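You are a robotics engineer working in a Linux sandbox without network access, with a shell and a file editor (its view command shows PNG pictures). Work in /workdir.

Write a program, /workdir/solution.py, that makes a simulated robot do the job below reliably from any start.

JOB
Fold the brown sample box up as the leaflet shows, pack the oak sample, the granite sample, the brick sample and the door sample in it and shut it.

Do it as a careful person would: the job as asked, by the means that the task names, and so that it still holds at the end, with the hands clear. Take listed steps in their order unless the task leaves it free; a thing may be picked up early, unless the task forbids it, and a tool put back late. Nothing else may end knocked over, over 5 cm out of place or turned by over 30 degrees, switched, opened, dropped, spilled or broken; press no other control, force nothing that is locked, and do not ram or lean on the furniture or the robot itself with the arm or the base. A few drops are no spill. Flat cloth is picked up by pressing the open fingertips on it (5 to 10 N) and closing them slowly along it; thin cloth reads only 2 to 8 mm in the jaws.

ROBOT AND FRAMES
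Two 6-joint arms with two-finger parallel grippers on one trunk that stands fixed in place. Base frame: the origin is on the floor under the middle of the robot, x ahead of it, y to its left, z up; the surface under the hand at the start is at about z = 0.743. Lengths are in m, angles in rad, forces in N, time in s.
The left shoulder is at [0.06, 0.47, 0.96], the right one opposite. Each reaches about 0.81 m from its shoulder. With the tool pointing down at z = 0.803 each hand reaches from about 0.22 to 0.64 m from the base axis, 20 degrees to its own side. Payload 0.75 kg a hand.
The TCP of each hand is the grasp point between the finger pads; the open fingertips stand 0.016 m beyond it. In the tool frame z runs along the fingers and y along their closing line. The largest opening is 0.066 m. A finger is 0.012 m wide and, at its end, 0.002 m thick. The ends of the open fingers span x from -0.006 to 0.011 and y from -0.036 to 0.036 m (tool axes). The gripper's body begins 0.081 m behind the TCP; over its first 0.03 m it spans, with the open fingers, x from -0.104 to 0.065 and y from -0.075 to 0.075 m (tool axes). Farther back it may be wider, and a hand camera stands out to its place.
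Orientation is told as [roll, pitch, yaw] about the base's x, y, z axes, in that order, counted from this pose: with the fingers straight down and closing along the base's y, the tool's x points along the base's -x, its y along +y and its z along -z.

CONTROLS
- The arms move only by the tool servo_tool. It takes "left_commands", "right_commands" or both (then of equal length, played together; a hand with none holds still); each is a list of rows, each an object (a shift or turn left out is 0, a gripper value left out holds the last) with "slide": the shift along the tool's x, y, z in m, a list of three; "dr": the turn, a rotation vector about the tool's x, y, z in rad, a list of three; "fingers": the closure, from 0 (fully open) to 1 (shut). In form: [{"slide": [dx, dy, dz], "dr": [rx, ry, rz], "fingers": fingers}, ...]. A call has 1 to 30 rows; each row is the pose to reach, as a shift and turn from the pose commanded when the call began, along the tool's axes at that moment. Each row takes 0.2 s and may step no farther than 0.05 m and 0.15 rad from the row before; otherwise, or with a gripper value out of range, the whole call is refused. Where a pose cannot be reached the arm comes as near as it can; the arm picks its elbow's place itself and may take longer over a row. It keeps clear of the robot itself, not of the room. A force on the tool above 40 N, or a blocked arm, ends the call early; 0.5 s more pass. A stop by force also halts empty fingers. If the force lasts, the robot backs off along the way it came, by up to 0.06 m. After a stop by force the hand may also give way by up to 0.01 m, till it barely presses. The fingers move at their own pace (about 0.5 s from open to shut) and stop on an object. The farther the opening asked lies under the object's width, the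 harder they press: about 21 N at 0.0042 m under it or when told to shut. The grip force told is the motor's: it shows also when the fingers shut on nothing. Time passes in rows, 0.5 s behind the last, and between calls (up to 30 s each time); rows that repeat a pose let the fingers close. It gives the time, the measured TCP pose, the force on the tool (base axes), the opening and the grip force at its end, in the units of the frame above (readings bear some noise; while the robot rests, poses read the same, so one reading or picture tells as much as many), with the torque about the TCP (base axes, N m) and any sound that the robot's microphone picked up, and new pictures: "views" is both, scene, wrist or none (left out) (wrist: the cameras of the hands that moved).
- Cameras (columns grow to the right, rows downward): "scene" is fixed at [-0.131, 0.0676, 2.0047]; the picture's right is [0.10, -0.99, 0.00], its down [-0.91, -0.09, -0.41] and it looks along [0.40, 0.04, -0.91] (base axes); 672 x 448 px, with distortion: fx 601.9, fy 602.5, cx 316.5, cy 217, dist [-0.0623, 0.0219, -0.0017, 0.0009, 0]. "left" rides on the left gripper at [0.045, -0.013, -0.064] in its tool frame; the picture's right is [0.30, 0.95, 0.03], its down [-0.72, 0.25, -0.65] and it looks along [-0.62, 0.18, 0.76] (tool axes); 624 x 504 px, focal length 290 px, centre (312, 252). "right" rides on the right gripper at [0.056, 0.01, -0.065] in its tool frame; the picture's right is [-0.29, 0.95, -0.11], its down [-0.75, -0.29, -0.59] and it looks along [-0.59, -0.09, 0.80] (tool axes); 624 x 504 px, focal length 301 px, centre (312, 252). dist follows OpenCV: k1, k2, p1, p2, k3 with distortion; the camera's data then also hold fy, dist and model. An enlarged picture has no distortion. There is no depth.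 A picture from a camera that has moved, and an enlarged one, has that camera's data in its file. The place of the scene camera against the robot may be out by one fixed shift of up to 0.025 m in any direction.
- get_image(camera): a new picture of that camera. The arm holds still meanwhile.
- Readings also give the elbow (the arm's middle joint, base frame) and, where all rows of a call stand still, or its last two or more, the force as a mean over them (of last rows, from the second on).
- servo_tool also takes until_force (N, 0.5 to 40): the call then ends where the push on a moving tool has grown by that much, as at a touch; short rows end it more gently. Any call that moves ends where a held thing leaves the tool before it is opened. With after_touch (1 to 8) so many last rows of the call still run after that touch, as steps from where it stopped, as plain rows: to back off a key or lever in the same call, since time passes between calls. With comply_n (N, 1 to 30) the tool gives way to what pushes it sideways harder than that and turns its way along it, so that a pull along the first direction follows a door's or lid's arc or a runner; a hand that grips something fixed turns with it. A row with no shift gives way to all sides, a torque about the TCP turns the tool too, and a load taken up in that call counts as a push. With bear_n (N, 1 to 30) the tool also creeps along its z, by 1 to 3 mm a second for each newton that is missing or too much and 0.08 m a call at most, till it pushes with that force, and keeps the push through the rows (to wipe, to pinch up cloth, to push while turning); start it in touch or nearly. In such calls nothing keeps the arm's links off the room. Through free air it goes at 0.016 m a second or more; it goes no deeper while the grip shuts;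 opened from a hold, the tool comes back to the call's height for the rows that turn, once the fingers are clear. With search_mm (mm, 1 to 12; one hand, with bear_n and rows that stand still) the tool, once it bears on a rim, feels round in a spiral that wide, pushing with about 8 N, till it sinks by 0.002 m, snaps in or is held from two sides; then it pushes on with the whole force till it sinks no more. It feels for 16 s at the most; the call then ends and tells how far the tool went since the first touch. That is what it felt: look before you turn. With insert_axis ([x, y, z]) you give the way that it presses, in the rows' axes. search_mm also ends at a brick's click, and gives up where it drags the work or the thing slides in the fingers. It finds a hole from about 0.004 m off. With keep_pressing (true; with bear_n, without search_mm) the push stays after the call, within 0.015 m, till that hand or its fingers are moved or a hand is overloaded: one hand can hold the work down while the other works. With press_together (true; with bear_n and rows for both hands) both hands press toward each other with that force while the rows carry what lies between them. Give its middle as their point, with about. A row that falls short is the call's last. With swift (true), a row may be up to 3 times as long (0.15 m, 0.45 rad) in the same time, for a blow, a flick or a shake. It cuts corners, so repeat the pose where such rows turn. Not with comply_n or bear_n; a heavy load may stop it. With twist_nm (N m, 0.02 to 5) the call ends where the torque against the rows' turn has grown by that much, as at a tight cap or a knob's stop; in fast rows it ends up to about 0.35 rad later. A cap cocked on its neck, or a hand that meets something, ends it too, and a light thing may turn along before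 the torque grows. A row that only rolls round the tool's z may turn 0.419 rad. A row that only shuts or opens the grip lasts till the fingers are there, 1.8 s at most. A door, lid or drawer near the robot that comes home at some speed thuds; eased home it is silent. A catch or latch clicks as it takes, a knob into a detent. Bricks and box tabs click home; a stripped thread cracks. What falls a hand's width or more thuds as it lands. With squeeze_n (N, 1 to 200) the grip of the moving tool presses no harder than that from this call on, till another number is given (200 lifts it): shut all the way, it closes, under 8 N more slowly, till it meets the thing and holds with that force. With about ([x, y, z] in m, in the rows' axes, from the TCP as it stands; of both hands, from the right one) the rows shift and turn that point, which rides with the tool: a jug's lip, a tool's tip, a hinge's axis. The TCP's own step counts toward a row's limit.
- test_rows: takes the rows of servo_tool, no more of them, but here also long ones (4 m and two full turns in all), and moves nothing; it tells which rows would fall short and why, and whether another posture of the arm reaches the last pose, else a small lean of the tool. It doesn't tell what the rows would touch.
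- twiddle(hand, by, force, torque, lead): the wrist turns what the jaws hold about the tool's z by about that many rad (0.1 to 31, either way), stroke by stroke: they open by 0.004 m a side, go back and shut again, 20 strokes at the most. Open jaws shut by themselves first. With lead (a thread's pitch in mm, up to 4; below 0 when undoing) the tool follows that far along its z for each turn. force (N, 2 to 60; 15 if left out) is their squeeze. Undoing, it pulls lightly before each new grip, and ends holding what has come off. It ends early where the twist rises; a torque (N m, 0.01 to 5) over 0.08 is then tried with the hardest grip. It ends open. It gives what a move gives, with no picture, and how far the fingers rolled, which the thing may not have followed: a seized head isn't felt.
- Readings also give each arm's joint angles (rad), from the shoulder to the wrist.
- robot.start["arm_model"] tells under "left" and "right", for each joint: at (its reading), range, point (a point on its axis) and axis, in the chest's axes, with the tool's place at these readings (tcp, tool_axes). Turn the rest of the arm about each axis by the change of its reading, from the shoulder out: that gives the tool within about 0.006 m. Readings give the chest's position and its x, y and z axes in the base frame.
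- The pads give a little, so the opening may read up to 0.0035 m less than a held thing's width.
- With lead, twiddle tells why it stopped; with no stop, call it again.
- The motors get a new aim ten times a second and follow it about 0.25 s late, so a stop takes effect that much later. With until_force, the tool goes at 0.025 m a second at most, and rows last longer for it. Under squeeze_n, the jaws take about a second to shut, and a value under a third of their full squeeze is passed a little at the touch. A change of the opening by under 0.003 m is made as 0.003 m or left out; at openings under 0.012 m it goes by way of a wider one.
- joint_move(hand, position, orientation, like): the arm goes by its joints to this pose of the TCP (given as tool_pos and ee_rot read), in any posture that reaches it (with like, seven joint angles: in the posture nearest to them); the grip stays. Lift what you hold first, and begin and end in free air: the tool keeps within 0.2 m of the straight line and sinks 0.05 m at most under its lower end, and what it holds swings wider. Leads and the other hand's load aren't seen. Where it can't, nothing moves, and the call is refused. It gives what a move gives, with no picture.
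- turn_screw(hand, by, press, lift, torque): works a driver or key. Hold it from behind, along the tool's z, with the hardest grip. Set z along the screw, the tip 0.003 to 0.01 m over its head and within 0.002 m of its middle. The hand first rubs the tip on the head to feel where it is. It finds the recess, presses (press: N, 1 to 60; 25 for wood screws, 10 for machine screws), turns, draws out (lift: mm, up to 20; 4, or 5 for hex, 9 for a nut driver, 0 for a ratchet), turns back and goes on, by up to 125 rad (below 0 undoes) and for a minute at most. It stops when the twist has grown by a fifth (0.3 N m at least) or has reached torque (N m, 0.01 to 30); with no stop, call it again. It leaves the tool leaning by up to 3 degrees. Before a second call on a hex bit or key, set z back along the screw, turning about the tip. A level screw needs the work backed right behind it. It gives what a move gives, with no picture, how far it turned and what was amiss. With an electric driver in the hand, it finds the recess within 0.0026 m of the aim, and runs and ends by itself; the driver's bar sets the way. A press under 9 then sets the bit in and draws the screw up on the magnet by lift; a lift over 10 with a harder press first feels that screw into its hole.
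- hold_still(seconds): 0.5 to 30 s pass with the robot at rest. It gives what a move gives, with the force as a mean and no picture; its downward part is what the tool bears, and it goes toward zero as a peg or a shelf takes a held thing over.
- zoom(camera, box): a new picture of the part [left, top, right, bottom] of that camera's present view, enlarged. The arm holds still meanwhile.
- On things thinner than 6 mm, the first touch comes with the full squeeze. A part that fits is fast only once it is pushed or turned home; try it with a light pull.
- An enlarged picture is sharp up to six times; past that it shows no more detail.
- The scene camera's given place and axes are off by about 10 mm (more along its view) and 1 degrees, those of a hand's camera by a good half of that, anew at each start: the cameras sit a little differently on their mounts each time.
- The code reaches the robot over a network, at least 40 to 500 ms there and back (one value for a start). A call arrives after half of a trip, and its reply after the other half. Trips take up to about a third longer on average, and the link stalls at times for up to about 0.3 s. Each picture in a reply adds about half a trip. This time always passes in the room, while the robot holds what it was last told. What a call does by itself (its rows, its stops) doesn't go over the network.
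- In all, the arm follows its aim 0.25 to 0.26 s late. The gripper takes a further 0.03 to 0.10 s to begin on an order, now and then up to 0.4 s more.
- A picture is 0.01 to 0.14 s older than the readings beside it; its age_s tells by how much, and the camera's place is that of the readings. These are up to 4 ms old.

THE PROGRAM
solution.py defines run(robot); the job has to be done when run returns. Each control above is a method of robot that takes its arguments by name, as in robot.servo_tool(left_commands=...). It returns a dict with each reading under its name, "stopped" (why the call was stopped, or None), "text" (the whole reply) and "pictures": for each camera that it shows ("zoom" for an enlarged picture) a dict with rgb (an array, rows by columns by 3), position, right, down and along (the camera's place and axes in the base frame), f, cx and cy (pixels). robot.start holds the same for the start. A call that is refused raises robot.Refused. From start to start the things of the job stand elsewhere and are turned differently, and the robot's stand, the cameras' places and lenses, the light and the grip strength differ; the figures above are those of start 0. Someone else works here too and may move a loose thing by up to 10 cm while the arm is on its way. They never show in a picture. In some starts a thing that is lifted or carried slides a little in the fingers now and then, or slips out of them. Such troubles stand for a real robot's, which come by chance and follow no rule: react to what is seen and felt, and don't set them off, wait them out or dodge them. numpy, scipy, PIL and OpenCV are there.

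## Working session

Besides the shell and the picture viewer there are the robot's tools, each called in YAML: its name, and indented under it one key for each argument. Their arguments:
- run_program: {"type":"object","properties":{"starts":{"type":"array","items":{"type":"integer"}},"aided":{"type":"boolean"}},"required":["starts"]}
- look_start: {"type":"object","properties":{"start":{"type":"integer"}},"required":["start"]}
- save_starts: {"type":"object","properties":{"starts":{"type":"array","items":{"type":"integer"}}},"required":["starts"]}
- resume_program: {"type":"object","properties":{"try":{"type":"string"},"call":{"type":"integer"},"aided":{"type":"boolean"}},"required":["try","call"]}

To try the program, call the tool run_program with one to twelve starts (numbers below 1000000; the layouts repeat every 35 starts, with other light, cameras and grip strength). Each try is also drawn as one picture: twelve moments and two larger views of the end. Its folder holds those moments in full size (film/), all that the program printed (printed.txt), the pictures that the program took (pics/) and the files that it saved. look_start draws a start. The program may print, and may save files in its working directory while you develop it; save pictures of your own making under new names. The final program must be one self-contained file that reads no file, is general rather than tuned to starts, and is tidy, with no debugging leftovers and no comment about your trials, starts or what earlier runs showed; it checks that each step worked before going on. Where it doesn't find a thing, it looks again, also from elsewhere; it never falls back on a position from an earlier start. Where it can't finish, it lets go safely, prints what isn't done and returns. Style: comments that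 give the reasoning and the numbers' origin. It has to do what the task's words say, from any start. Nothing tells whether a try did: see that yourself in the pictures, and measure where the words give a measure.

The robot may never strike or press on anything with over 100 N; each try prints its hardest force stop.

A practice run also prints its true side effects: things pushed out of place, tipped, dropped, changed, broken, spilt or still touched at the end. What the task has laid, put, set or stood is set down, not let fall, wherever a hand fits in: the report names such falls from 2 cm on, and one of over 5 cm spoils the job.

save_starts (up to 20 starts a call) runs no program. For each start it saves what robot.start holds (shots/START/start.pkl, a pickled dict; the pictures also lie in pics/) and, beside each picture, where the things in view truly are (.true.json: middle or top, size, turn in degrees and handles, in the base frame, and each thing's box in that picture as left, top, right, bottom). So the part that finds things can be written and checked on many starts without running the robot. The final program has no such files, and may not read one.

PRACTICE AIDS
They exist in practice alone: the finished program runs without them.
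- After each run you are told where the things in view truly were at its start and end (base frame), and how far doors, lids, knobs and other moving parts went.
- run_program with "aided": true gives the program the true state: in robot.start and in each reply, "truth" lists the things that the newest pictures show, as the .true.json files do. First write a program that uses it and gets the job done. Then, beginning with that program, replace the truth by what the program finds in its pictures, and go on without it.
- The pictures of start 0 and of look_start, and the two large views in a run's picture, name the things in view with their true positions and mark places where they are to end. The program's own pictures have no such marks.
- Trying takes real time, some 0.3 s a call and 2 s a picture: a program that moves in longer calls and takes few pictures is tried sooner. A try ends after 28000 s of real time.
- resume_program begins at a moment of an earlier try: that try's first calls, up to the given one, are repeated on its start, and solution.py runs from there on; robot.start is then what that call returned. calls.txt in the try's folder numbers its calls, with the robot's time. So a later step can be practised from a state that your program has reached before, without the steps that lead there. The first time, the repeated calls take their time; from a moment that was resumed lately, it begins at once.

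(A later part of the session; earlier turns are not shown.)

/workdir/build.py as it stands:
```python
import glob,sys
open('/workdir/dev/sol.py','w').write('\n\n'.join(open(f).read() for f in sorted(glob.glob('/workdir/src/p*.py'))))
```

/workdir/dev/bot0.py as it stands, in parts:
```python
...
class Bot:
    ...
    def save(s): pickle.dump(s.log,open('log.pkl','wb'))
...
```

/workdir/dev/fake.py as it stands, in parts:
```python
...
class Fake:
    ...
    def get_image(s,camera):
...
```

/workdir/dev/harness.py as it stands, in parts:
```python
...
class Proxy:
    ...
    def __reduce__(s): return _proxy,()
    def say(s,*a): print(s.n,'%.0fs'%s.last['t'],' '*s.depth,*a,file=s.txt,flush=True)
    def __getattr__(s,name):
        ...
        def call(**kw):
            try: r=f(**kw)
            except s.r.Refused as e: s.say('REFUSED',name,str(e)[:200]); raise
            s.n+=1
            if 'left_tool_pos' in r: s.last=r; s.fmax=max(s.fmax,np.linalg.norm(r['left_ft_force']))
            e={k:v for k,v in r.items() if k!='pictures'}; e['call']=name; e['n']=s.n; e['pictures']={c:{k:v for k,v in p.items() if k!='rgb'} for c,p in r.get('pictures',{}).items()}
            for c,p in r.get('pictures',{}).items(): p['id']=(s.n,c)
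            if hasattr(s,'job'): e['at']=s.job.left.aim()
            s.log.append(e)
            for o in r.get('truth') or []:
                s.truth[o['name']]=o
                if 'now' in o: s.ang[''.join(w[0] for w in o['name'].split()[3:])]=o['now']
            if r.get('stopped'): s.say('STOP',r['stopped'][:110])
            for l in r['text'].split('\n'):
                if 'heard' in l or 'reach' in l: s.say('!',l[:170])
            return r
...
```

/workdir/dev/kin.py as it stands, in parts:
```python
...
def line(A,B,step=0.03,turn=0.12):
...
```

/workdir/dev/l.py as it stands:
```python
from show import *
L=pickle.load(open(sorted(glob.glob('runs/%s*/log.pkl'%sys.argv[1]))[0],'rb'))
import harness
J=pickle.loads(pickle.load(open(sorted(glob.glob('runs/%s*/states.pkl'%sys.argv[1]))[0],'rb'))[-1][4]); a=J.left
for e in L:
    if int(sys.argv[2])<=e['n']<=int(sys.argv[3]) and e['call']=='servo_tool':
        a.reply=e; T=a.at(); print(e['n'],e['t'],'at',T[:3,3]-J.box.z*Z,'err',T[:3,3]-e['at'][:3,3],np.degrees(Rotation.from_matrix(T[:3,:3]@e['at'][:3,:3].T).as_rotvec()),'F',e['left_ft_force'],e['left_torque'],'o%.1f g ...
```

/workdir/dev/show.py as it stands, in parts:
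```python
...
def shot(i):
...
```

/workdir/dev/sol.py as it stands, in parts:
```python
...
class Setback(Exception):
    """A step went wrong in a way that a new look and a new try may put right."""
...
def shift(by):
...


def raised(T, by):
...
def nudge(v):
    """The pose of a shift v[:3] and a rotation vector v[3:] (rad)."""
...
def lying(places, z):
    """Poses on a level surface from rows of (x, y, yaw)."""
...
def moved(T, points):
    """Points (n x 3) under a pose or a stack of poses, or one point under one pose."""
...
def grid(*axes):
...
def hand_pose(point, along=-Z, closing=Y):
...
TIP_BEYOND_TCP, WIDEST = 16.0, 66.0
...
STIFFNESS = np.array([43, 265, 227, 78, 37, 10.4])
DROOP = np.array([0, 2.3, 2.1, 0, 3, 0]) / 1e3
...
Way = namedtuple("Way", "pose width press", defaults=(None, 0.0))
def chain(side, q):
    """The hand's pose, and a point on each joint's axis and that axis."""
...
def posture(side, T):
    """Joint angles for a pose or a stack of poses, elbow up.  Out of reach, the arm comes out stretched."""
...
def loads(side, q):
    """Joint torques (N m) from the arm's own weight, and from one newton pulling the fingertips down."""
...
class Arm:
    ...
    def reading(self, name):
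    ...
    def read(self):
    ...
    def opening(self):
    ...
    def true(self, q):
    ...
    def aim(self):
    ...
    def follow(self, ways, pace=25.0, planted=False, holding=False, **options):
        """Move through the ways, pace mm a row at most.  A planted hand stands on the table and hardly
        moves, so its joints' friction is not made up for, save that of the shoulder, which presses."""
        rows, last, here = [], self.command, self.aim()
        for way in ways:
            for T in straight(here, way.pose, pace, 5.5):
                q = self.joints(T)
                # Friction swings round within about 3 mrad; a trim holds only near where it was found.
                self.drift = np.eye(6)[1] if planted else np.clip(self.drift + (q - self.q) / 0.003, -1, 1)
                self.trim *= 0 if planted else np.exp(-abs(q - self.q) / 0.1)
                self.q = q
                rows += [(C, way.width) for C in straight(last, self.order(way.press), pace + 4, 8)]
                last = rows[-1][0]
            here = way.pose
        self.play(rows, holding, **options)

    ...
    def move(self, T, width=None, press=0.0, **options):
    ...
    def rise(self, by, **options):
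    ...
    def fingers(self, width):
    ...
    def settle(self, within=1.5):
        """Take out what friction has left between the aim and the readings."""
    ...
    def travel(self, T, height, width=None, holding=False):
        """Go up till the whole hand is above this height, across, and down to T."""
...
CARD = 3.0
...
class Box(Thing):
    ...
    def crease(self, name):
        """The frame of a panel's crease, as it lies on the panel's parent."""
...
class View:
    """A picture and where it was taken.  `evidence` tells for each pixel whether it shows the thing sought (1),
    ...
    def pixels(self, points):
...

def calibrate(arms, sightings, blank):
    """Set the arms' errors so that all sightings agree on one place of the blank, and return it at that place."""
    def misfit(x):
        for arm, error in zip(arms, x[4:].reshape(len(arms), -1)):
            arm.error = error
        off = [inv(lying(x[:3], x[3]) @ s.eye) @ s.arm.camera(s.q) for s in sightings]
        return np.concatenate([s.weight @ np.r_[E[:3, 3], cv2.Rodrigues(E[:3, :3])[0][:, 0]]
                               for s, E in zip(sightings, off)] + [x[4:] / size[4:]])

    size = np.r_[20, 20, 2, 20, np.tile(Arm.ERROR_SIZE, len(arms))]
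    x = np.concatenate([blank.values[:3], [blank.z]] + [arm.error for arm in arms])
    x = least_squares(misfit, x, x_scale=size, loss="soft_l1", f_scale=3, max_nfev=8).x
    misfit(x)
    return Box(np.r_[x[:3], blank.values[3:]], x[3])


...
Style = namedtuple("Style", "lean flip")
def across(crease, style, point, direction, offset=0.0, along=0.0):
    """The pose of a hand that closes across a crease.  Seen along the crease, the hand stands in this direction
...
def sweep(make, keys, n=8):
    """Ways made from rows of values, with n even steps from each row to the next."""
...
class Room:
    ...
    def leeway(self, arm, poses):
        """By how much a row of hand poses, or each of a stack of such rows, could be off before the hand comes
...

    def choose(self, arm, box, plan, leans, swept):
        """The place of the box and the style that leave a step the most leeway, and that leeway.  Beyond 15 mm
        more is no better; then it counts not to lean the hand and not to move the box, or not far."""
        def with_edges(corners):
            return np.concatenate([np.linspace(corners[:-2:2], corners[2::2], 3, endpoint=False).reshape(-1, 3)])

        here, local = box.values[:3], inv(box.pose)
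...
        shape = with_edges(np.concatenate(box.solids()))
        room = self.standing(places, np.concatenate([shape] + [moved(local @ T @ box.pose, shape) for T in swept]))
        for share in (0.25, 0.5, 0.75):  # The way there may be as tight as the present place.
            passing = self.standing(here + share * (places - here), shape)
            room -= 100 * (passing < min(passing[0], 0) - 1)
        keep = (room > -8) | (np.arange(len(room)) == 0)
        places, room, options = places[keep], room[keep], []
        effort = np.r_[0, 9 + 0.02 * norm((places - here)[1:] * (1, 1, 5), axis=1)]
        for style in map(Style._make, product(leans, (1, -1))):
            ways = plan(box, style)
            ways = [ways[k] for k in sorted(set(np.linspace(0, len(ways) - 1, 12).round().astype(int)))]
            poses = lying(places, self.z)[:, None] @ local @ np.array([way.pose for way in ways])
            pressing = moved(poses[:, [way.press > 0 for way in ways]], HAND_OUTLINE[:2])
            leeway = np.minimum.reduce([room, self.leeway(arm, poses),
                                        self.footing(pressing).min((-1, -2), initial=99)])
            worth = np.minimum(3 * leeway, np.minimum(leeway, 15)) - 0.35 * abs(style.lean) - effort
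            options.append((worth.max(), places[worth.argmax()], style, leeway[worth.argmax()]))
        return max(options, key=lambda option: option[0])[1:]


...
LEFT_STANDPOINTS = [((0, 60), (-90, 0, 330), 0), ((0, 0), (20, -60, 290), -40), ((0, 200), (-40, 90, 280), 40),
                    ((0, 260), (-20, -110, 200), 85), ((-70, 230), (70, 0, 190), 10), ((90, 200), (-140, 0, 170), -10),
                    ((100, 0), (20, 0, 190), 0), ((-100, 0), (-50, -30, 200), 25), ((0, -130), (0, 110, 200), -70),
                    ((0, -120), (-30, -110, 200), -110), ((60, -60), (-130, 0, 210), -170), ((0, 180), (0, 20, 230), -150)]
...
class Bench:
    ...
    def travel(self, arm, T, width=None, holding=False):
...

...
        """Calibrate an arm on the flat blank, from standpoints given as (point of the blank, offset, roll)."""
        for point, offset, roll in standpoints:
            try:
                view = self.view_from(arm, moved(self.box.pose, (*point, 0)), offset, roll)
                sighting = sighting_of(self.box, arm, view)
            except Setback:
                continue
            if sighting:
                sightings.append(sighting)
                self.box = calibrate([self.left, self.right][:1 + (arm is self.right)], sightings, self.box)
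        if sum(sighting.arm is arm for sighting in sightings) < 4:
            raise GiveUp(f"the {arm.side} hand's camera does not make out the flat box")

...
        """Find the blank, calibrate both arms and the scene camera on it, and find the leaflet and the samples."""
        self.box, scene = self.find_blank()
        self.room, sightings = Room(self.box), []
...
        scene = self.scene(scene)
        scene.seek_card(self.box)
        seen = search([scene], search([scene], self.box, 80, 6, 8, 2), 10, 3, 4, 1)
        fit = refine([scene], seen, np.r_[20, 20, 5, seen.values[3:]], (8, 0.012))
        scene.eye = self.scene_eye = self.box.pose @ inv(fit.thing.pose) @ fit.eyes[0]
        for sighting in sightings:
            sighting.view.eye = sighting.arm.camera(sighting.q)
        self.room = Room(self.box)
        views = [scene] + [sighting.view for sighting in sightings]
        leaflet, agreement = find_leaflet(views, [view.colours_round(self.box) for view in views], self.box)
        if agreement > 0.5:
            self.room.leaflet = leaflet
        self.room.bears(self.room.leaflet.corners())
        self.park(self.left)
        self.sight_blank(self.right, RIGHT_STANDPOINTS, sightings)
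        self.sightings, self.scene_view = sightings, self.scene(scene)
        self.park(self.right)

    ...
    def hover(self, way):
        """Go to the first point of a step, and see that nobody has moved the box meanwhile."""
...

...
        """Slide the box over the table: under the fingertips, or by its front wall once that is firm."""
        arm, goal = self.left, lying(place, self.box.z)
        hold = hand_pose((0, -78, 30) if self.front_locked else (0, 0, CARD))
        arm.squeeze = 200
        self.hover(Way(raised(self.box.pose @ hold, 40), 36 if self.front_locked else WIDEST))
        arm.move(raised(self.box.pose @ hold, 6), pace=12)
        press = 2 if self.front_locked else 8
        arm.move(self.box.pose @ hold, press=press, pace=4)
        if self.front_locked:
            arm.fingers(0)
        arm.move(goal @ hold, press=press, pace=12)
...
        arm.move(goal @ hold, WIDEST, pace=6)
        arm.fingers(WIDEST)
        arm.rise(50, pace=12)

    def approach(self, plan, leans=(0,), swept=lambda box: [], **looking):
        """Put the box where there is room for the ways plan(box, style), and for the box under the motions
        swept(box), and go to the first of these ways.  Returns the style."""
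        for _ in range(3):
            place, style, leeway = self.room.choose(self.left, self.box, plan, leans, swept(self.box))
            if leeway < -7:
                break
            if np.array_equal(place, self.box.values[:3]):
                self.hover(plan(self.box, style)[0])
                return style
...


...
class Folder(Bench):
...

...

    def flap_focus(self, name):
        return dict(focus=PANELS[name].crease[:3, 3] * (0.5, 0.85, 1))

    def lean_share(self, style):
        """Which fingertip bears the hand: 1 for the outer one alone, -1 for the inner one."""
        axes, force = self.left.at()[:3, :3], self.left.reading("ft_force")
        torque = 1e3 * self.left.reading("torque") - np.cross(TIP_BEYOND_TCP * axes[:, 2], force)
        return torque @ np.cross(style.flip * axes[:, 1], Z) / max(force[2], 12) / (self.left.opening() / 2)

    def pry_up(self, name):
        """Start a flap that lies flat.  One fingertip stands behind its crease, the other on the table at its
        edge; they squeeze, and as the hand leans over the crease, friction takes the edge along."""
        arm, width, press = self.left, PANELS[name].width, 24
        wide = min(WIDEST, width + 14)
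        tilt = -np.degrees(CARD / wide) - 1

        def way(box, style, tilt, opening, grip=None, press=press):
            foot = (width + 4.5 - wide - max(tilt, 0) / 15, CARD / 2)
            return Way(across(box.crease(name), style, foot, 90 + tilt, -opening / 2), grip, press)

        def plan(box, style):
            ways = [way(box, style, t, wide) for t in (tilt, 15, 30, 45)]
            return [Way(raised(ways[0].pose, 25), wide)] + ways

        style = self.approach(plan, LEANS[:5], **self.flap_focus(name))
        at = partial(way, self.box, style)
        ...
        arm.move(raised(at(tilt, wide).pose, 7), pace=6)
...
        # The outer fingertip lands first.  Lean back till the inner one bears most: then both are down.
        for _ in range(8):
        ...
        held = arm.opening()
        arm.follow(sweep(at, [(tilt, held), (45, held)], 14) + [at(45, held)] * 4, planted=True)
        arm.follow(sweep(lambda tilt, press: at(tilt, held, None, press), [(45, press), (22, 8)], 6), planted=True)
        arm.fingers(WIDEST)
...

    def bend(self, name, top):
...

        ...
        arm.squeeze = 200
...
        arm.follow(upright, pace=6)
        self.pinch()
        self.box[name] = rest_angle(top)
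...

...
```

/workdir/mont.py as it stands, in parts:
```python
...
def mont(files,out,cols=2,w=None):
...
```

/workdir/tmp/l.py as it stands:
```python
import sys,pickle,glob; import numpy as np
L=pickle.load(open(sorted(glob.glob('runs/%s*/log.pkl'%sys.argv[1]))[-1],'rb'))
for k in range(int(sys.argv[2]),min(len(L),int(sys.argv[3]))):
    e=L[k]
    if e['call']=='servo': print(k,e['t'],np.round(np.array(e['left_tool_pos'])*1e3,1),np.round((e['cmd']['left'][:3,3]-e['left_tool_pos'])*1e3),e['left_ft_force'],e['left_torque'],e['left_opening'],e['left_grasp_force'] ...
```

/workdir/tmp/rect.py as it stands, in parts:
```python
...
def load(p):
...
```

```bash
cd /workdir && ./py dev/l.py 060_start1 53 72; ./py - <<'E'
from show import *
import harness
for i in (1,5,11):
    J=pickle.loads(pickle.load(open(f'runs/060_start{i}/states.pkl','rb'))[0][4]); _,B,T=shot(i)
    print(i,J.box.z,B.z,J.box.values[:3]-B.values[:3]); 
    for a in (J.left,J.right): print(a.error*np.r_[[1e3]*12,1,1,1,[1e3]*3])
E
python3 mont.py tmp/a.png 6 320 $(ls runs/060_start5/pics/*.png | grep -v /000_)
```

```text
54 141.4 at [467.5 162.2  10.1] err [-1.5 -0.7  1.1] [ 0.1  0.1 -0.1] F [-0.6, 0.3, 1.2] [0.03, 0.14, 0.0] o66.0 g0
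55 142.7 at [466.6 162.8   4.1] err [-2.5 -0.1  1.1] [ 0.1  0.2 -0.6] F [-2.3, 3.0, 19.8] [-0.5, 0.35, -0.19] o65.5 g0
56 144.5 at [445.1 165.8   4.4] err [5.1 5.8 1.4] [-0.1 -0.3  0.7] F [6.5, -2.0, 3.5] [0.11, 0.13, 0.0] o65.8 g0
57 145.6 at [440.5 159.9   4.4] err [ 0.5 -0.1  1.4] [-0.2 -0.3 -0.1] F [3.6, -2.2, -1.7] [0.02, 0.07, -0.03] o66.0 g0
58 146.8 at [440.5 159.9   4.4] err [ 0.5 -0.1  1.4] [-0.2 -0.3 -0.1] F [3.8, -2.4, -1.7] [-0.03, 0.01, -0.03] o66.0 g0
59 148.5 at [438.6 158.9  52.5] err [-1.4 -1.1 -0.5] [0.1 0.1 0.2] F [-0.4, -0.2, -3.4] [-0.04, -0.12, -0.02] o66.0 g0
60 150.8 at [438.2 134.6 185.3] err [ 0.   2.1 -0.1] [-0.2 -0.2 -0.2] F [-4.3, 4.6, -0.6] [-0.13, -0.04, 0.0] o66.0 g0
62 154.6 at [509.9 215.2 171.3] err [-4.  -3.8  1.6] [ 0.3 -0.5  0.2] F [-7.1, 2.1, -0.1] [-0.01, -0.1, 0.07] o66.0 g0
64 159.6 at [457.8 159.7  42. ] err [-1.3 -1.3 -1. ] [-0.1 -0.1 -0.4] F [0.4, -0.8, 1.5] [0.05, 0.13, 0.02] o66.0 g0
66 161.1 at [455.9 160.8   8.5] err [-3.2 -0.2 -0.5] [-0.  -0.1 -0.5] F [0.6, 0.2, 1.9] [0.06, 0.1, -0.01] o66.0 g0
67 162.4 at [454.7 161.9   4.3] err [-4.4  0.9  1.3] [ 0.2  0.1 -0.7] F [-6.9, 4.2, 19.3] [-0.52, 0.21, -0.05] o65.7 g0
68 164.1 at [441.  162.1   4.4] err [1.  2.1 1.4] [-0.  -0.1 -0.4] F [2.6, -0.6, 6.6] [-0.17, 0.11, -0.11] o65.7 g0
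69 165.2 at [440.8 162.    4.4] err [0.8 2.  1.4] [ 0.  -0.1 -0.1] F [-0.7, 1.5, 0.7] [-0.12, -0.07, -0.06] o65.7 g0
70 166.4 at [440.8 162.    4.4] err [0.8 2.  1.4] [ 0.  -0.1 -0.1] F [-1.9, 1.4, 1.2] [-0.09, -0.09, -0.06] o65.7 g0
71 168.1 at [440.2 160.4  53.3] err [0.2 0.4 0.3] [ 0.2 -0.1  0.1] F [-0.6, -0.4, -3.1] [-0.08, -0.13, -0.02] o66.0 g0
72 170.6 at [438.1 133.2 184.8] err [-0.1  0.7 -0.6] [ 0.1 -0.   0. ] F [-4.4, 4.8, -1.4] [-0.12, -0.04, 0.0] o66.0 g0
1 730.918440903871 731.0 [-3.9 -3.1 -0.5]
[-24.6  -8.2   1.2  35.4  -3.8  -4.2  -0.    0.8   0.5   1.7  -1.9  -0.2  -0.1   1.2  -0.8   3.2   0.9   0.1]
[  9.7   0.1  -2.2 -40.   32.7  25.9  -0.    0.2   0.9  -0.4   0.4  -0.1   0.2   2.7  -1.6  -1.6  -2.9  -1.1]
5 737.6464785752813 740.0 [ 5.2 -3.2 -0.7]
[-16.8  -8.1   2.7   2.3 -50.6 -47.8  -0.   -0.    3.3   5.5  -0.2   0.2  -6.5  -8.2  11.7  -3.7  -1.   -1.4]
[-6.1  7.2 -5.3 -4.5 12.1 -1.9  0.  -0.1  0.1 -0.6  0.3  0.2 -4.6 -0.4  6.7 -1.7  2.2  2.6]
11 729.6009289850176 731.0 [-2.9  7.   0.5]
[-13.    2.3  -7.3  74.1  19.2  19.9   0.    0.1   3.2   4.1  -0.7   0.   -6.1   2.9   7.3   1.1 -10.3  -5.6]
[-14.7   1.8 -10.3  81.8 -11.5 -13.2   0.   -0.    1.9  -1.1   0.8  -0.1  -1.2  -3.3   2.2  10.8   5.1   4. ]
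```

View /workdir/tmp/a.png

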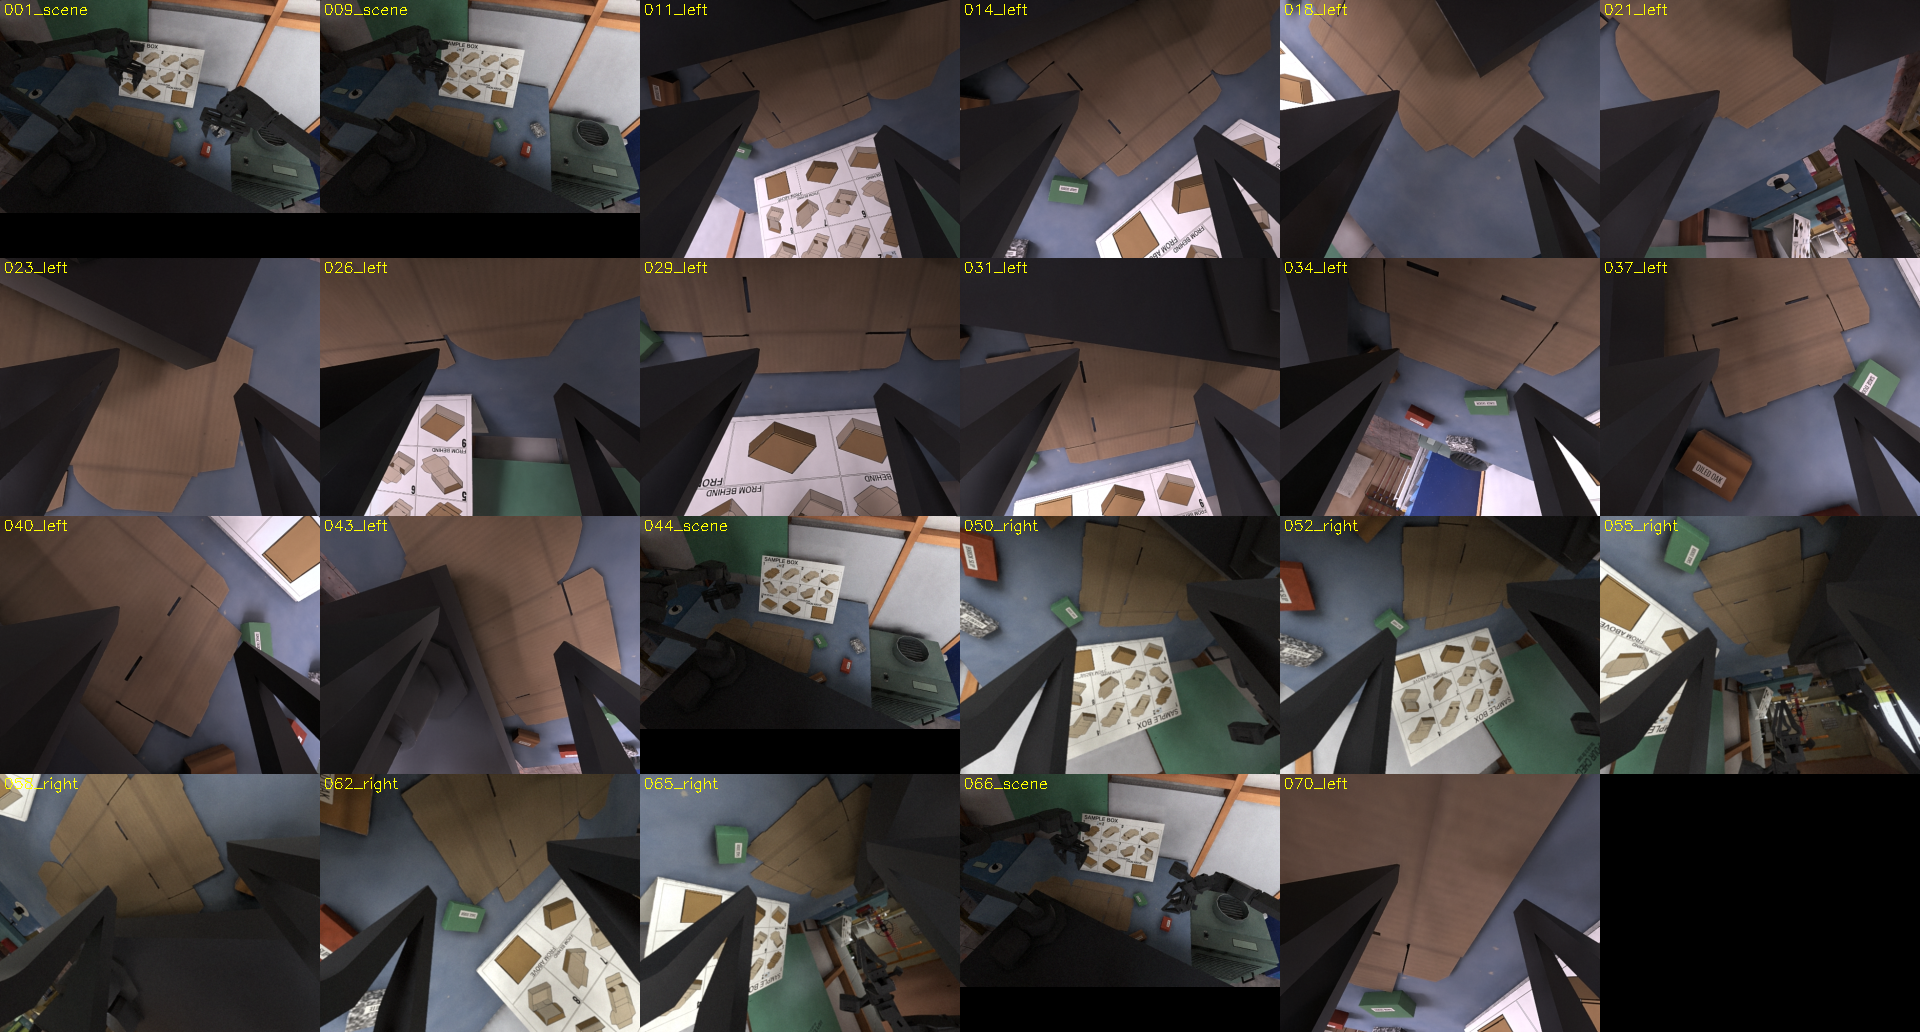

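```bash
cd /workdir && cat > tmp/t4.py <<'E'
from show import *
D=[]
for f in sorted(glob.glob('runs/0[0-5]*/log.pkl')):
    for e in pickle.load(open(f,'rb')):
        if e['call']=='servo' and not e['stopped'] and 'reach' not in e['text']:
            def Q(T): T=T.copy(); T[:3,3]*=1e3; return posture('left',T@shift(16*Z))
            q,qc=Q(e['read']['left']),Q(e['cmd']['left']); T,P,A=chain('left',q); F=np.array(e['left_ft_force']); M=np.array(e['left_torque'])
            tau=-((np.cross((moved(T,-16*Z)-P)/1e3,F)+M)*A).sum(1)
            if q[4]>.4: D.append(np.r_[qc-q,tau,loads('left',q)[0],T[2,3]])
D=np.array(D); np.save('tmp/D.npy',D); print(len(D))
ims=[]
for j in range(6):
    im=np.full((400,600,3),255,np.uint8); sx=[.06,.09,.06,.05,.1,.06][j]; sy=sx*STIFFNESS[j]
    cv2.line(im,(0,200),(600,200),(0,0,0)); cv2.line(im,(300,0),(300,400),(0,0,0)); cv2.line(im,(0,400),(600,0),(0,200,0))
    for d in D: cv2.circle(im,(int(300+300*(d[j]+DROOP[j]*d[12+j])/sx),int(200-200*d[6+j]/sy)),1,(255,0,0) if d[18]>830 else (0,0,255),-1)
    cv2.putText(im,'j%d x+-%.2f y+-%.1f'%(j,sx,sy),(5,20),0,.6,(0,0,0)); ims.append(im)
mont(ims,'tmp/a.png',3)
E
./py tmp/t4.py
```

```text
2033
```

View /workdir/tmp/a.png

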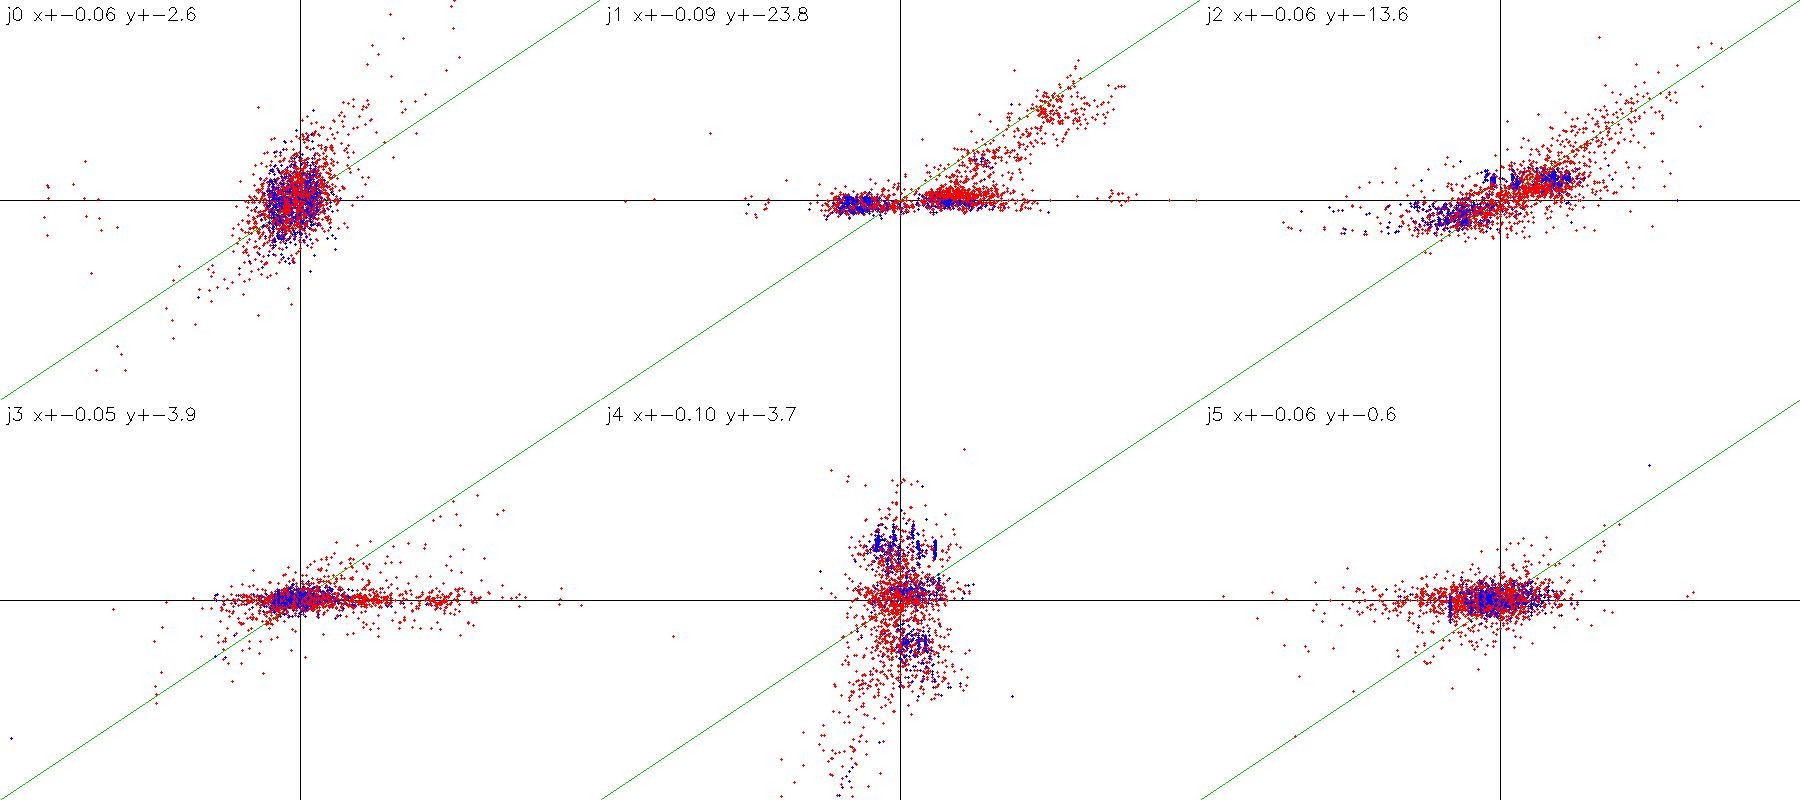

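```bash
cd /workdir && cat > ed.py <<'E'
"""sub(file, old, new): exact, unique replacement; cut(file, start, end, new): replace from start up to end."""
import glob
def _f(p): return glob.glob(f'/workdir/src/p{p}*.py')[0] if isinstance(p,int) else p
def sub(p,a,b):
    s=open(_f(p)).read(); assert s.count(a)==1,(s.count(a),a); open(_f(p),'w').write(s.replace(a,b))
def cut(p,a,b,new):
    s=open(_f(p)).read(); assert s.count(a)==1,(s.count(a),a); i=s.index(a); j=s.index(b,i+1) if b else len(s); open(_f(p),'w').write(s[:i]+new+s[j:])
E
python3 - <<'E'
from ed import *
sub(2,'''A planted hand stands on the table and hardly
        moves, so its joints' friction is not made up for, save that of the shoulder, which presses."""''','''A planted hand stands still on the table, where
        an allowance for friction would only add to its force."""''')
sub(2,"np.eye(6)[1] if planted","np.zeros(6) if planted")
sub(5,'''def calibrate(arms, sightings, blank):
    """Set the arms' errors so that all sightings agree on one place of the blank, and return it at that place."""''','''def calibrate(arms, sightings, touches, blank):
    """Set the arms' errors so that all sightings agree on one place of the blank, and return it at that place.
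    Touches are joint readings of the first arm with its fingertips on the blank."""''')
sub(5,'''        return np.concatenate([s.weight @ np.r_[E[:3, 3], cv2.Rodrigues(E[:3, :3])[0][:, 0]]
                               for s, E in zip(sightings, off)] + [x[4:] / size[4:]])''','''        seen = [s.weight @ np.r_[E[:3, 3], cv2.Rodrigues(E[:3, :3])[0][:, 0]] for s, E in zip(sightings, off)]
        felt = [(arms[0].true(q)[2, 3] - x[3] - CARD) / 0.3 for q in touches]
        return np.concatenate(seen + [felt, x[4:] / size[4:]])''')
sub(7,"def sight_blank(self, arm, standpoints, sightings):","def sight_blank(self, arm, standpoints, sightings, touches):")
sub(7,"calibrate([self.left, self.right][:1 + (arm is self.right)], sightings, self.box)","calibrate(list(dict.fromkeys((self.left, arm))), sightings, touches, self.box)")
sub(7,'''    def survey(self):''','''    def touch_blank(self, point):
        """The left arm's joint readings with its shut fingers resting on this point of the blank."""
        arm, at = self.left, moved(self.box.pose, (*point, CARD))
        self.travel(arm, hand_pose(at + 20 * Z), 0)
        for depth in range(0, 13, 3):
            arm.move(hand_pose(at - depth * Z), press=3, pace=5)
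            if arm.reading("ft_force")[2] > 6:  # Friction alone reads as up to 4 N.
                return posture(arm.side, arm.read())
        raise Setback("the box was not felt where it was seen")

    def survey(self):''')
sub(7,'''        self.sight_blank(self.left, LEFT_STANDPOINTS, sightings)
''','''        self.sight_blank(self.left, LEFT_STANDPOINTS, sightings, [])
        touches = [self.touch_blank(point) for point in ((60, 200), (20, 0), (80, -60))]
        self.box = calibrate([self.left], sightings, touches, self.box)
''')
sub(7,"RIGHT_STANDPOINTS, sightings)","RIGHT_STANDPOINTS, sightings, touches)")
cut(7,"    def slide_to(self","    def approach(",'''    def pinch(self, thinnest=0.8, thickest=5.0):
        self.left.squeeze = 200
        self.left.fingers(0)
        if not thinnest < self.left.opening() < thickest:
            raise Setback("the fingers have not got hold of the card")

    def handles(self):
        """Hand poses, in the box's frame, that hold it by a standing wall."""
        walls = [(side, 0) for side in ("near side", "far side") if self.box[side] > 70]
        return [inv(self.box.pose) @ across(self.box.crease(wall), Style(0, flip), (middle, 33), 89)
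                for (wall, middle), flip in product([("front wall", -3.5)] if self.front_locked else walls, (1, -1))]

    def slide_to(self, place):
        """Slide the box over the table: by a wall, or else under the fingertips, which cannot turn it."""
        arm, ends = self.left, lying([self.box.values[:3], place], self.box.z)
        if self.handles():
            start, goal = ends @ max(self.handles(), key=lambda hold: self.room.leeway(arm, ends @ hold))
            self.hover(Way(raised(start, 40), 40))
            arm.move(start, pace=10)
            self.pinch(thickest=12)
            arm.move(goal, pace=14)
            arm.fingers(36)
        else:
            start, goal = ends @ hand_pose((20, 0, CARD))
            self.hover(Way(raised(start, 15), WIDEST))
            arm.move(start, press=6, pace=5)
            arm.move(goal, press=12, pace=10)
        self.box.values[:3] = place
        arm.rise(45, pace=12)

''')
cut(8,"    def pinch(","    def flap_focus","")
sub(7,"plan, leans, swept(self.box))","plan, leans, swept(self.box),\n                                                    can_turn=bool(self.handles()))")
sub(6,"leans, swept):","leans, swept, can_turn):")
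sub(6,'''        places = np.r_[[here], grid(range(290, 531, 15), range(100, 521, 20), range(-48, 49, 8))]''','''        yaws = range(-48, 49, 8) if can_turn else here[2:]
        places = np.r_[[here], grid(range(290, 531, 15), range(100, 521, 20), yaws)]''')
sub(8,"PANELS[name].width, 24","PANELS[name].width, 22")
sub(8,'''        arm.settle(1)
''','''        arm.settle()
        arm.follow([at(tilt, wide, press=3)], pace=4)
''')
sub(8,"+ [at(45, held)] * 4, planted=True)","+ [at(45, held)] * 2)")
sub(8,"(22, 8)], 6), planted=True)","(22, 8)], 6))")
sub(8,'''        arm.follow(sweep(at, [(tilt, held), (45, held)], 14) + [at(45, held)] * 2)
''','''        ws = sweep(at, [(tilt, held), (45, held)], 14)
        for k in range(0, 15, 3): arm.follow(ws[k:k + 3]); self.robot.get_image(camera="left"); self.robot.say("tilt", self.robot.ang, self.robot.last["left_ft_force"], arm.opening())
''')
sub('dev/harness.py',"e['at']=s.job.left.aim()","e['at']=s.job.left.aim(); e['st']={h:(a.command.copy(),a.q.copy(),a.drift.copy(),kw.get(h+'_commands',[None])[-1],len(kw.get(h+'_commands',[]))) for h in ('left','right') for a in [getattr(s.job,h)]}")
sub('dev/harness.py',"def say(s,*a): print(","def say(s,*a): a=[{k:round(v) for k,v in x.items() if abs(v)>1} if isinstance(x,dict) else x for x in a]; print(")
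E
cat > tmp/t5.py <<'E'
from show import *
import harness
ims=[]
for i in (1,5,11):
    d=f'runs/060_start{i}'; J=pickle.loads(pickle.load(open(d+'/states.pkl','rb'))[0][4]); L=[e for e in pickle.load(open(d+'/log.pkl','rb')) if 'left' in e['pictures']]
    F=sorted(glob.glob(d+'/pics/*_left.png'))[1:]; a=J.left; e=L[-1] if i!=1 else L[12]; f=F[-1] if i!=1 else F[12]
    im=cv2.imread(f); v=View(dict(e['pictures']['left'],rgb=im[...,::-1]),a.mount@nudge(a.error[12:]))
    for s in (-1,1):
        P=np.array([(x,s*y,z) for x in (-6,6) for y in (33,35) for z in (0,-16)]); U=v.pixels(P); c=U[0].astype(int)
        c4=cv2.resize(np.clip(im[c[1]-60:c[1]+40,c[0]-50:c[0]+50]*2.,0,255).astype(np.uint8),None,fx=3,fy=3,interpolation=cv2.INTER_CUBIC)
        for u,p in zip(U,P): cv2.circle(c4,tuple(np.int32((u-c+[50,60]+.5)*3)),2,(0,255,0) if p[2]==0 else (0,0,255),-1)
        ims.append(c4)
mont(ims,'tmp/a.png',6)
E
./py tmp/t5.py
```

```text
(no output)
```

View /workdir/tmp/a.png

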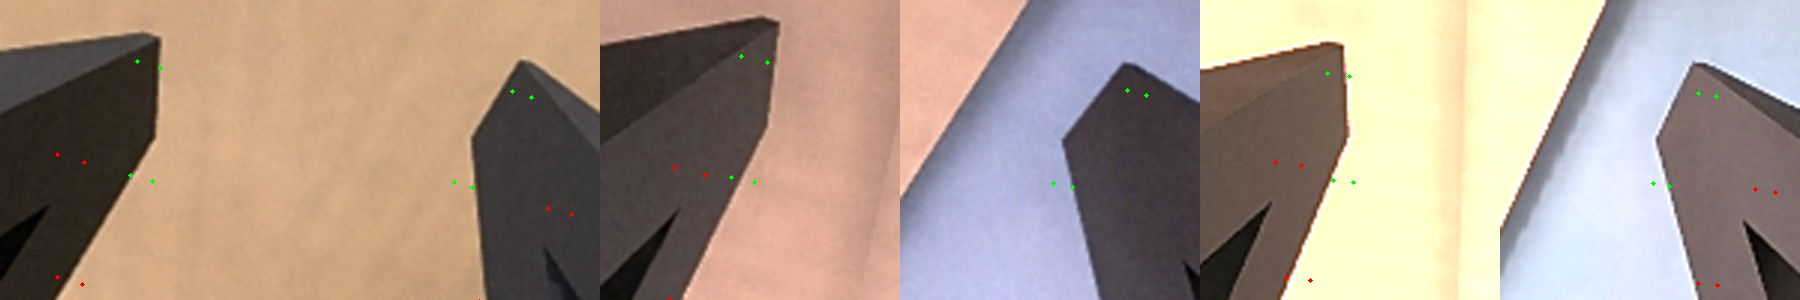

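```bash
cd /workdir && python3 -c "
from ed import *
sub(4,'for x in (-half, half) for y','for x in (3 - half, 3 + half) for y')" && python3 build.py
```

```text
(no output)
```

run_program:
  starts: [11,5,1]
  aided: true

```text
start 11: the program ran to its end; ended at 482 s after 257 calls; force stops 1, the hardest at 40 N; side effects: sample box is still touched; sample box left side is still touched; picture: runs/061_start11/film.png
truly, at the start (base frame, m): brown sample box middle [0.407, 0.134, 0.733], turned 0.0 degrees; oak sample middle [0.626, -0.083, 0.742], turned 39.0 degrees; brown sample box inside top [0.407, 0.135, 0.734], turned 0.0 degrees; granite sample middle [0.425, -0.229, 0.742], turned -29.0 degrees; brick sample middle [0.386, -0.139, 0.741], turned -52.0 degrees; door sample middle [0.524, -0.229, 0.74], turned -112.0 degrees; brown sample box back wall middle [0.406, 0.243, 0.733], turned to -0.0 degrees (shut 90.0, open 0.0); brown sample box left side middle [0.282, 0.133, 0.733], turned to 0.0 degrees (shut 90.0, open 0.0); brown sample box left back ear middle [0.282, 0.241, 0.733], turned to 0.0 degrees (shut 90.0, open 0.0); brown sample box front wall middle [0.407, 0.024, 0.733], turned to -0.0 degrees (shut 90.0, open 0.0); brown sample box right side middle [0.531, 0.134, 0.733], turned to 0.0 degrees (shut 90.0, open 0.0); brown sample box right back ear middle [0.53, 0.241, 0.733], turned to 0.0 degrees (shut 90.0, open 0.0); brown sample box wall top middle [0.407, -0.007, 0.733], turned to -0.0 degrees (shut 90.0, open 0.0); brown sample box left front ear middle [0.283, 0.026, 0.733], turned to -0.0 degrees (shut 90.0, open 0.0); brown sample box lid middle [0.406, 0.347, 0.733], turned to 0.0 degrees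 (shut 90.0, open 0.0); brown sample box right front ear middle [0.531, 0.026, 0.733], turned to -0.0 degrees (shut 90.0, open 0.0)
truly, at the end (base frame, m): brown sample box middle [0.435, 0.119, 0.733], turned 1.0 degrees; oak sample middle [0.626, -0.083, 0.742], turned 39.0 degrees; brown sample box inside top [0.435, 0.12, 0.734], turned 1.0 degrees; granite sample middle [0.425, -0.229, 0.742], turned -29.0 degrees; brick sample middle [0.386, -0.139, 0.741], turned -52.0 degrees; door sample middle [0.524, -0.229, 0.74], turned -112.0 degrees; brown sample box left side middle [0.312, 0.116, 0.74], turned to 15.0 degrees (shut 90.0, open 0.0); brown sample box left back ear middle [0.31, 0.224, 0.74], turned to 0.0 degrees (shut 90.0, open 0.0); brown sample box left front ear middle [0.314, 0.008, 0.74], turned to 0.1 degrees (shut 90.0, open 0.0); brown sample box back wall middle [0.433, 0.228, 0.733], turned to 0.1 degrees (shut 90.0, open 0.0); brown sample box front wall middle [0.437, 0.009, 0.733], turned to 0.1 degrees (shut 90.0, open 0.0); brown sample box wall top middle [0.438, -0.021, 0.733], turned to 0.0 degrees (shut 90.0, open 0.0); brown sample box inner wall middle [0.439, -0.052, 0.733], turned to -0.0 degrees (shut 90.0, open 0.0); brown sample box left lid wing middle [0.317, 0.333, 0.733], turned to 0.0 degrees (shut 90.0, open 0.0); brown sample box right side middle [0.558, 0.121, 0.741], turned to 16.7 degrees (shut 90.0, open 0.0); brown sample box lid middle [0.43, 0.332, 0.733], turned to -0.1 degrees (shut 90.0, open 0.0)
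truly, parts that move: brown sample box back wall turns from 90 (shut) to 0 (open) degrees: -0 at the start, -0 to 0.1 on the way, 0.1 at the end; brown sample box left side turns from 90 (shut) to 0 (open) degrees: 0 at the start, 0 to 38.3 on the way, 15 at the end; brown sample box left back ear turns from 90 (shut) to 0 (open) degrees: 0 at the start, 0 to 0 on the way, 0 at the end; brown sample box front wall turns from 90 (shut) to 0 (open) degrees: -0 at the start, -0 to 0.3 on the way, 0.1 at the end; brown sample box right side turns from 90 (shut) to 0 (open) degrees: 0 at the start, 0 to 42.3 on the way, 16.7 at the end; brown sample box right back ear turns from 90 (shut) to 0 (open) degrees: 0 at the start, 0 to 0 on the way, 0 at the end; brown sample box wall top turns from 90 (shut) to 0 (open) degrees: -0 at the start, -0 to -0 on the way, 0 at the end; brown sample box left front ear turns from 90 (shut) to 0 (open) degrees: -0 at the start, -0 to 0.1 on the way, 0.1 at the end

start 5: the program ran to its end; ended at 404 s after 190 calls; force stops 1, the hardest at 40 N; side effects: none; picture: runs/061_start5/film.png
truly, at the start (base frame, m): brown sample box middle [0.272, 0.373, 0.741], turned 15.0 degrees; oak sample middle [0.224, 0.11, 0.751], turned -34.0 degrees; brown sample box inside top [0.271, 0.374, 0.743], turned 15.0 degrees; granite sample middle [0.481, 0.004, 0.749], turned -130.0 degrees; brick sample middle [0.347, 0.022, 0.75], turned 6.0 degrees; door sample middle [0.418, 0.178, 0.749], turned -130.0 degrees; brown sample box right side middle [0.392, 0.405, 0.741], turned to 0.0 degrees (shut 90.0, open 0.0); brown sample box back wall middle [0.244, 0.478, 0.741], turned to -0.0 degrees (shut 90.0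, open 0.0); brown sample box inner wall middle [0.316, 0.208, 0.741], turned to -0.0 degrees (shut 90.0, open 0.0); brown sample box right back ear middle [0.364, 0.509, 0.741], turned to 0.0 degrees (shut 90.0, open 0.0); brown sample box front wall middle [0.3, 0.267, 0.741], turned to -0.0 degrees (shut 90.0, open 0.0); brown sample box right front ear middle [0.42, 0.301, 0.741], turned to -0.0 degrees (shut 90.0, open 0.0); brown sample box wall top middle [0.308, 0.237, 0.741], turned to -0.0 degrees (shut 90.0, open 0.0); leaflet middle [0.599, 0.392, 0.872], turned -74.0 degrees; brown sample box lid middle [0.217, 0.578, 0.741], turned to 0.0 degrees (shut 90.0, open 0.0); brown sample box right lid wing middle [0.325, 0.611, 0.741], turned to 0.0 degrees (shut 90.0, open 0.0)
truly, at the end (base frame, m): brown sample box middle [0.389, 0.283, 0.741], turned 24.0 degrees; oak sample middle [0.224, 0.11, 0.751], turned -34.0 degrees; granite sample middle [0.481, 0.004, 0.749], turned -130.0 degrees; brick sample middle [0.347, 0.022, 0.75], turned 6.0 degrees; door sample middle [0.522, 0.099, 0.749], turned -156.0 degrees; brown sample box left side middle [0.277, 0.233, 0.749], turned to 16.9 degrees (shut 90.0, open 0.0); brown sample box left back ear middle [0.234, 0.332, 0.749], turned to 0.3 degrees (shut 90.0, open 0.0); brown sample box left front ear middle [0.321, 0.135, 0.749], turned to 0.0 degrees (shut 90.0, open 0.0); brown sample box back wall middle [0.345, 0.383, 0.741], turned to 0.0 degrees (shut 90.0, open 0.0); brown sample box front wall middle [0.434, 0.183, 0.741], turned to 0.0 degrees (shut 90.0, open 0.0); brown sample box wall top middle [0.446, 0.155, 0.741], turned to 0.0 degrees (shut 90.0, open 0.0); brown sample box inner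 wall middle [0.459, 0.127, 0.741], turned to -0.0 degrees (shut 90.0, open 0.0); brown sample box right side middle [0.482, 0.324, 0.768], turned to 80.8 degrees (shut 90.0, open 0.0); brown sample box left lid wing middle [0.198, 0.435, 0.741], turned to 0.5 degrees (shut 90.0, open 0.0); brown sample box right back ear middle [0.439, 0.423, 0.768], turned to -1.3 degrees (shut 90.0, open 0.0); brown sample box right front ear middle [0.526, 0.226, 0.768], turned to -1.2 degrees (shut 90.0, open 0.0)
truly, parts that move: brown sample box right side turns from 90 (shut) to 0 (open) degrees: 0 at the start, 0 to 135.8 on the way, 80.8 at the end; brown sample box back wall turns from 90 (shut) to 0 (open) degrees: -0 at the start, -0 to 0.3 on the way, 0 at the end; brown sample box inner wall turns from 90 (shut) to 0 (open) degrees: -0 at the start, -0 to -0 on the way, -0 at the end; brown sample box right back ear turns from 90 (shut) to 0 (open) degrees: 0 at the start, -1.3 to 0 on the way, -1.3 at the end; brown sample box front wall turns from 90 (shut) to 0 (open) degrees: -0 at the start, -0 to 0.1 on the way, 0 at the end; brown sample box right front ear turns from 90 (shut) to 0 (open) degrees: -0 at the start, -1.3 to -0 on the way, -1.2 at the end; brown sample box wall top turns from 90 (shut) to 0 (open) degrees: -0 at the start, -0 to -0 on the way, 0 at the end; brown sample box lid turns from 90 (shut) to 0 (open) degrees: 0 at the start, 0 to 0 on the way, -0 at the end

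start 1: the program ran to its end; ended at 122 s after 44 calls; force stops 0; side effects: none; picture: runs/061_start1/film.png
truly, at the start (base frame, m): brown sample box middle [0.473, 0.166, 0.732], turned -17.0 degrees; oak sample middle [0.427, -0.122, 0.741], turned 47.0 degrees; brown sample box inside top [0.473, 0.167, 0.734], turned -17.0 degrees; granite sample middle [0.522, -0.228, 0.741], turned -84.0 degrees; brick sample middle [0.351, -0.209, 0.74], turned -66.0 degrees; door sample middle [0.569, -0.08, 0.739], turned 177.0 degrees; brown sample box left front ear middle [0.323, 0.098, 0.732], turned to -0.0 degrees (shut 90.0, open 0.0); brown sample box front wall middle [0.441, 0.061, 0.732], turned to -0.0 degrees (shut 90.0, open 0.0); brown sample box wall top middle [0.433, 0.031, 0.732], turned to -0.0 degrees (shut 90.0, open 0.0); brown sample box inner wall middle [0.424, 0.002, 0.732], turned to -0.0 degrees (shut 90.0, open 0.0); brown sample box left side middle [0.354, 0.201, 0.732], turned to 0.0 degrees (shut 90.0, open 0.0); brown sample box right front ear middle [0.561, 0.027, 0.732], turned to -0.0 degrees (shut 90.0, open 0.0); brown sample box left back ear middle [0.385, 0.304, 0.732], turned to 0.0 degrees (shut 90.0, open 0.0); brown sample box back wall middle [0.504, 0.27, 0.732], turned to -0.0 degrees (shut 90.0, open 0.0); brown sample box right side middle [0.592, 0.13, 0.732], turned to 0.0 degrees (shut 90.0, open 0.0); brown sample box right back ear middle [0.623, 0.233, 0.732], turned to 0.0 degrees (shut 90.0, open 0.0)
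truly, at the end (base frame, m): brown sample box middle [0.473, 0.166, 0.732], turned -17.0 degrees; oak sample middle [0.427, -0.122, 0.741], turned 47.0 degrees; brown sample box inside top [0.473, 0.167, 0.734], turned -17.0 degrees; granite sample middle [0.522, -0.228, 0.741], turned -84.0 degrees; brick sample middle [0.351, -0.209, 0.74], turned -66.0 degrees; door sample middle [0.569, -0.08, 0.739], turned 177.0 degrees; brown sample box right front ear middle [0.561, 0.027, 0.732], turned to 0.0 degrees (shut 90.0, open 0.0); brown sample box right side middle [0.592, 0.13, 0.732], turned to 0.0 degrees (shut 90.0, open 0.0); brown sample box front wall middle [0.441, 0.061, 0.732], turned to 0.0 degrees (shut 90.0, open 0.0); brown sample box wall top middle [0.433, 0.031, 0.732], turned to -0.0 degrees (shut 90.0, open 0.0); brown sample box inner wall middle [0.424, 0.002, 0.732], turned to -0.0 degrees (shut 90.0, open 0.0); brown sample box right back ear middle [0.623, 0.233, 0.732], turned to 0.0 degrees (shut 90.0, open 0.0); brown sample box back wall middle [0.504, 0.27, 0.732], turned to -0.0 degrees (shut 90.0, open 0.0); leaflet middle [0.751, 0.176, 0.863], turned -102.0 degrees; brown sample box left front ear middle [0.323, 0.098, 0.732], turned to 0.0 degrees (shut 90.0, open 0.0); brown sample box left side middle [0.354, 0.201, 0.732], turned to 0.0 degrees (shut 90.0, open 0.0)
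truly, parts that move: brown sample box left front ear turns from 90 (shut) to 0 (open) degrees: -0 at the start, -0 to -0 on the way, 0 at the end; brown sample box front wall turns from 90 (shut) to 0 (open) degrees: -0 at the start, -0 to -0 on the way, 0 at the end; brown sample box wall top turns from 90 (shut) to 0 (open) degrees: -0 at the start, -0 to -0 on the way, -0 at the end; brown sample box inner wall turns from 90 (shut) to 0 (open) degrees: -0 at the start, -0 to -0 on the way, -0 at the end; brown sample box left side turns from 90 (shut) to 0 (open) degrees: 0 at the start, 0 to 0 on the way, 0 at the end; brown sample box right front ear turns from 90 (shut) to 0 (open) degrees: -0 at the start, -0 to -0 on the way, 0 at the end; brown sample box left back ear turns from 90 (shut) to 0 (open) degrees: 0 at the start, 0 to 0 on the way, 0 at the end; brown sample box back wall turns from 90 (shut) to 0 (open) degrees: -0 at the start, -0 to -0 on the way, -0 at the end
```

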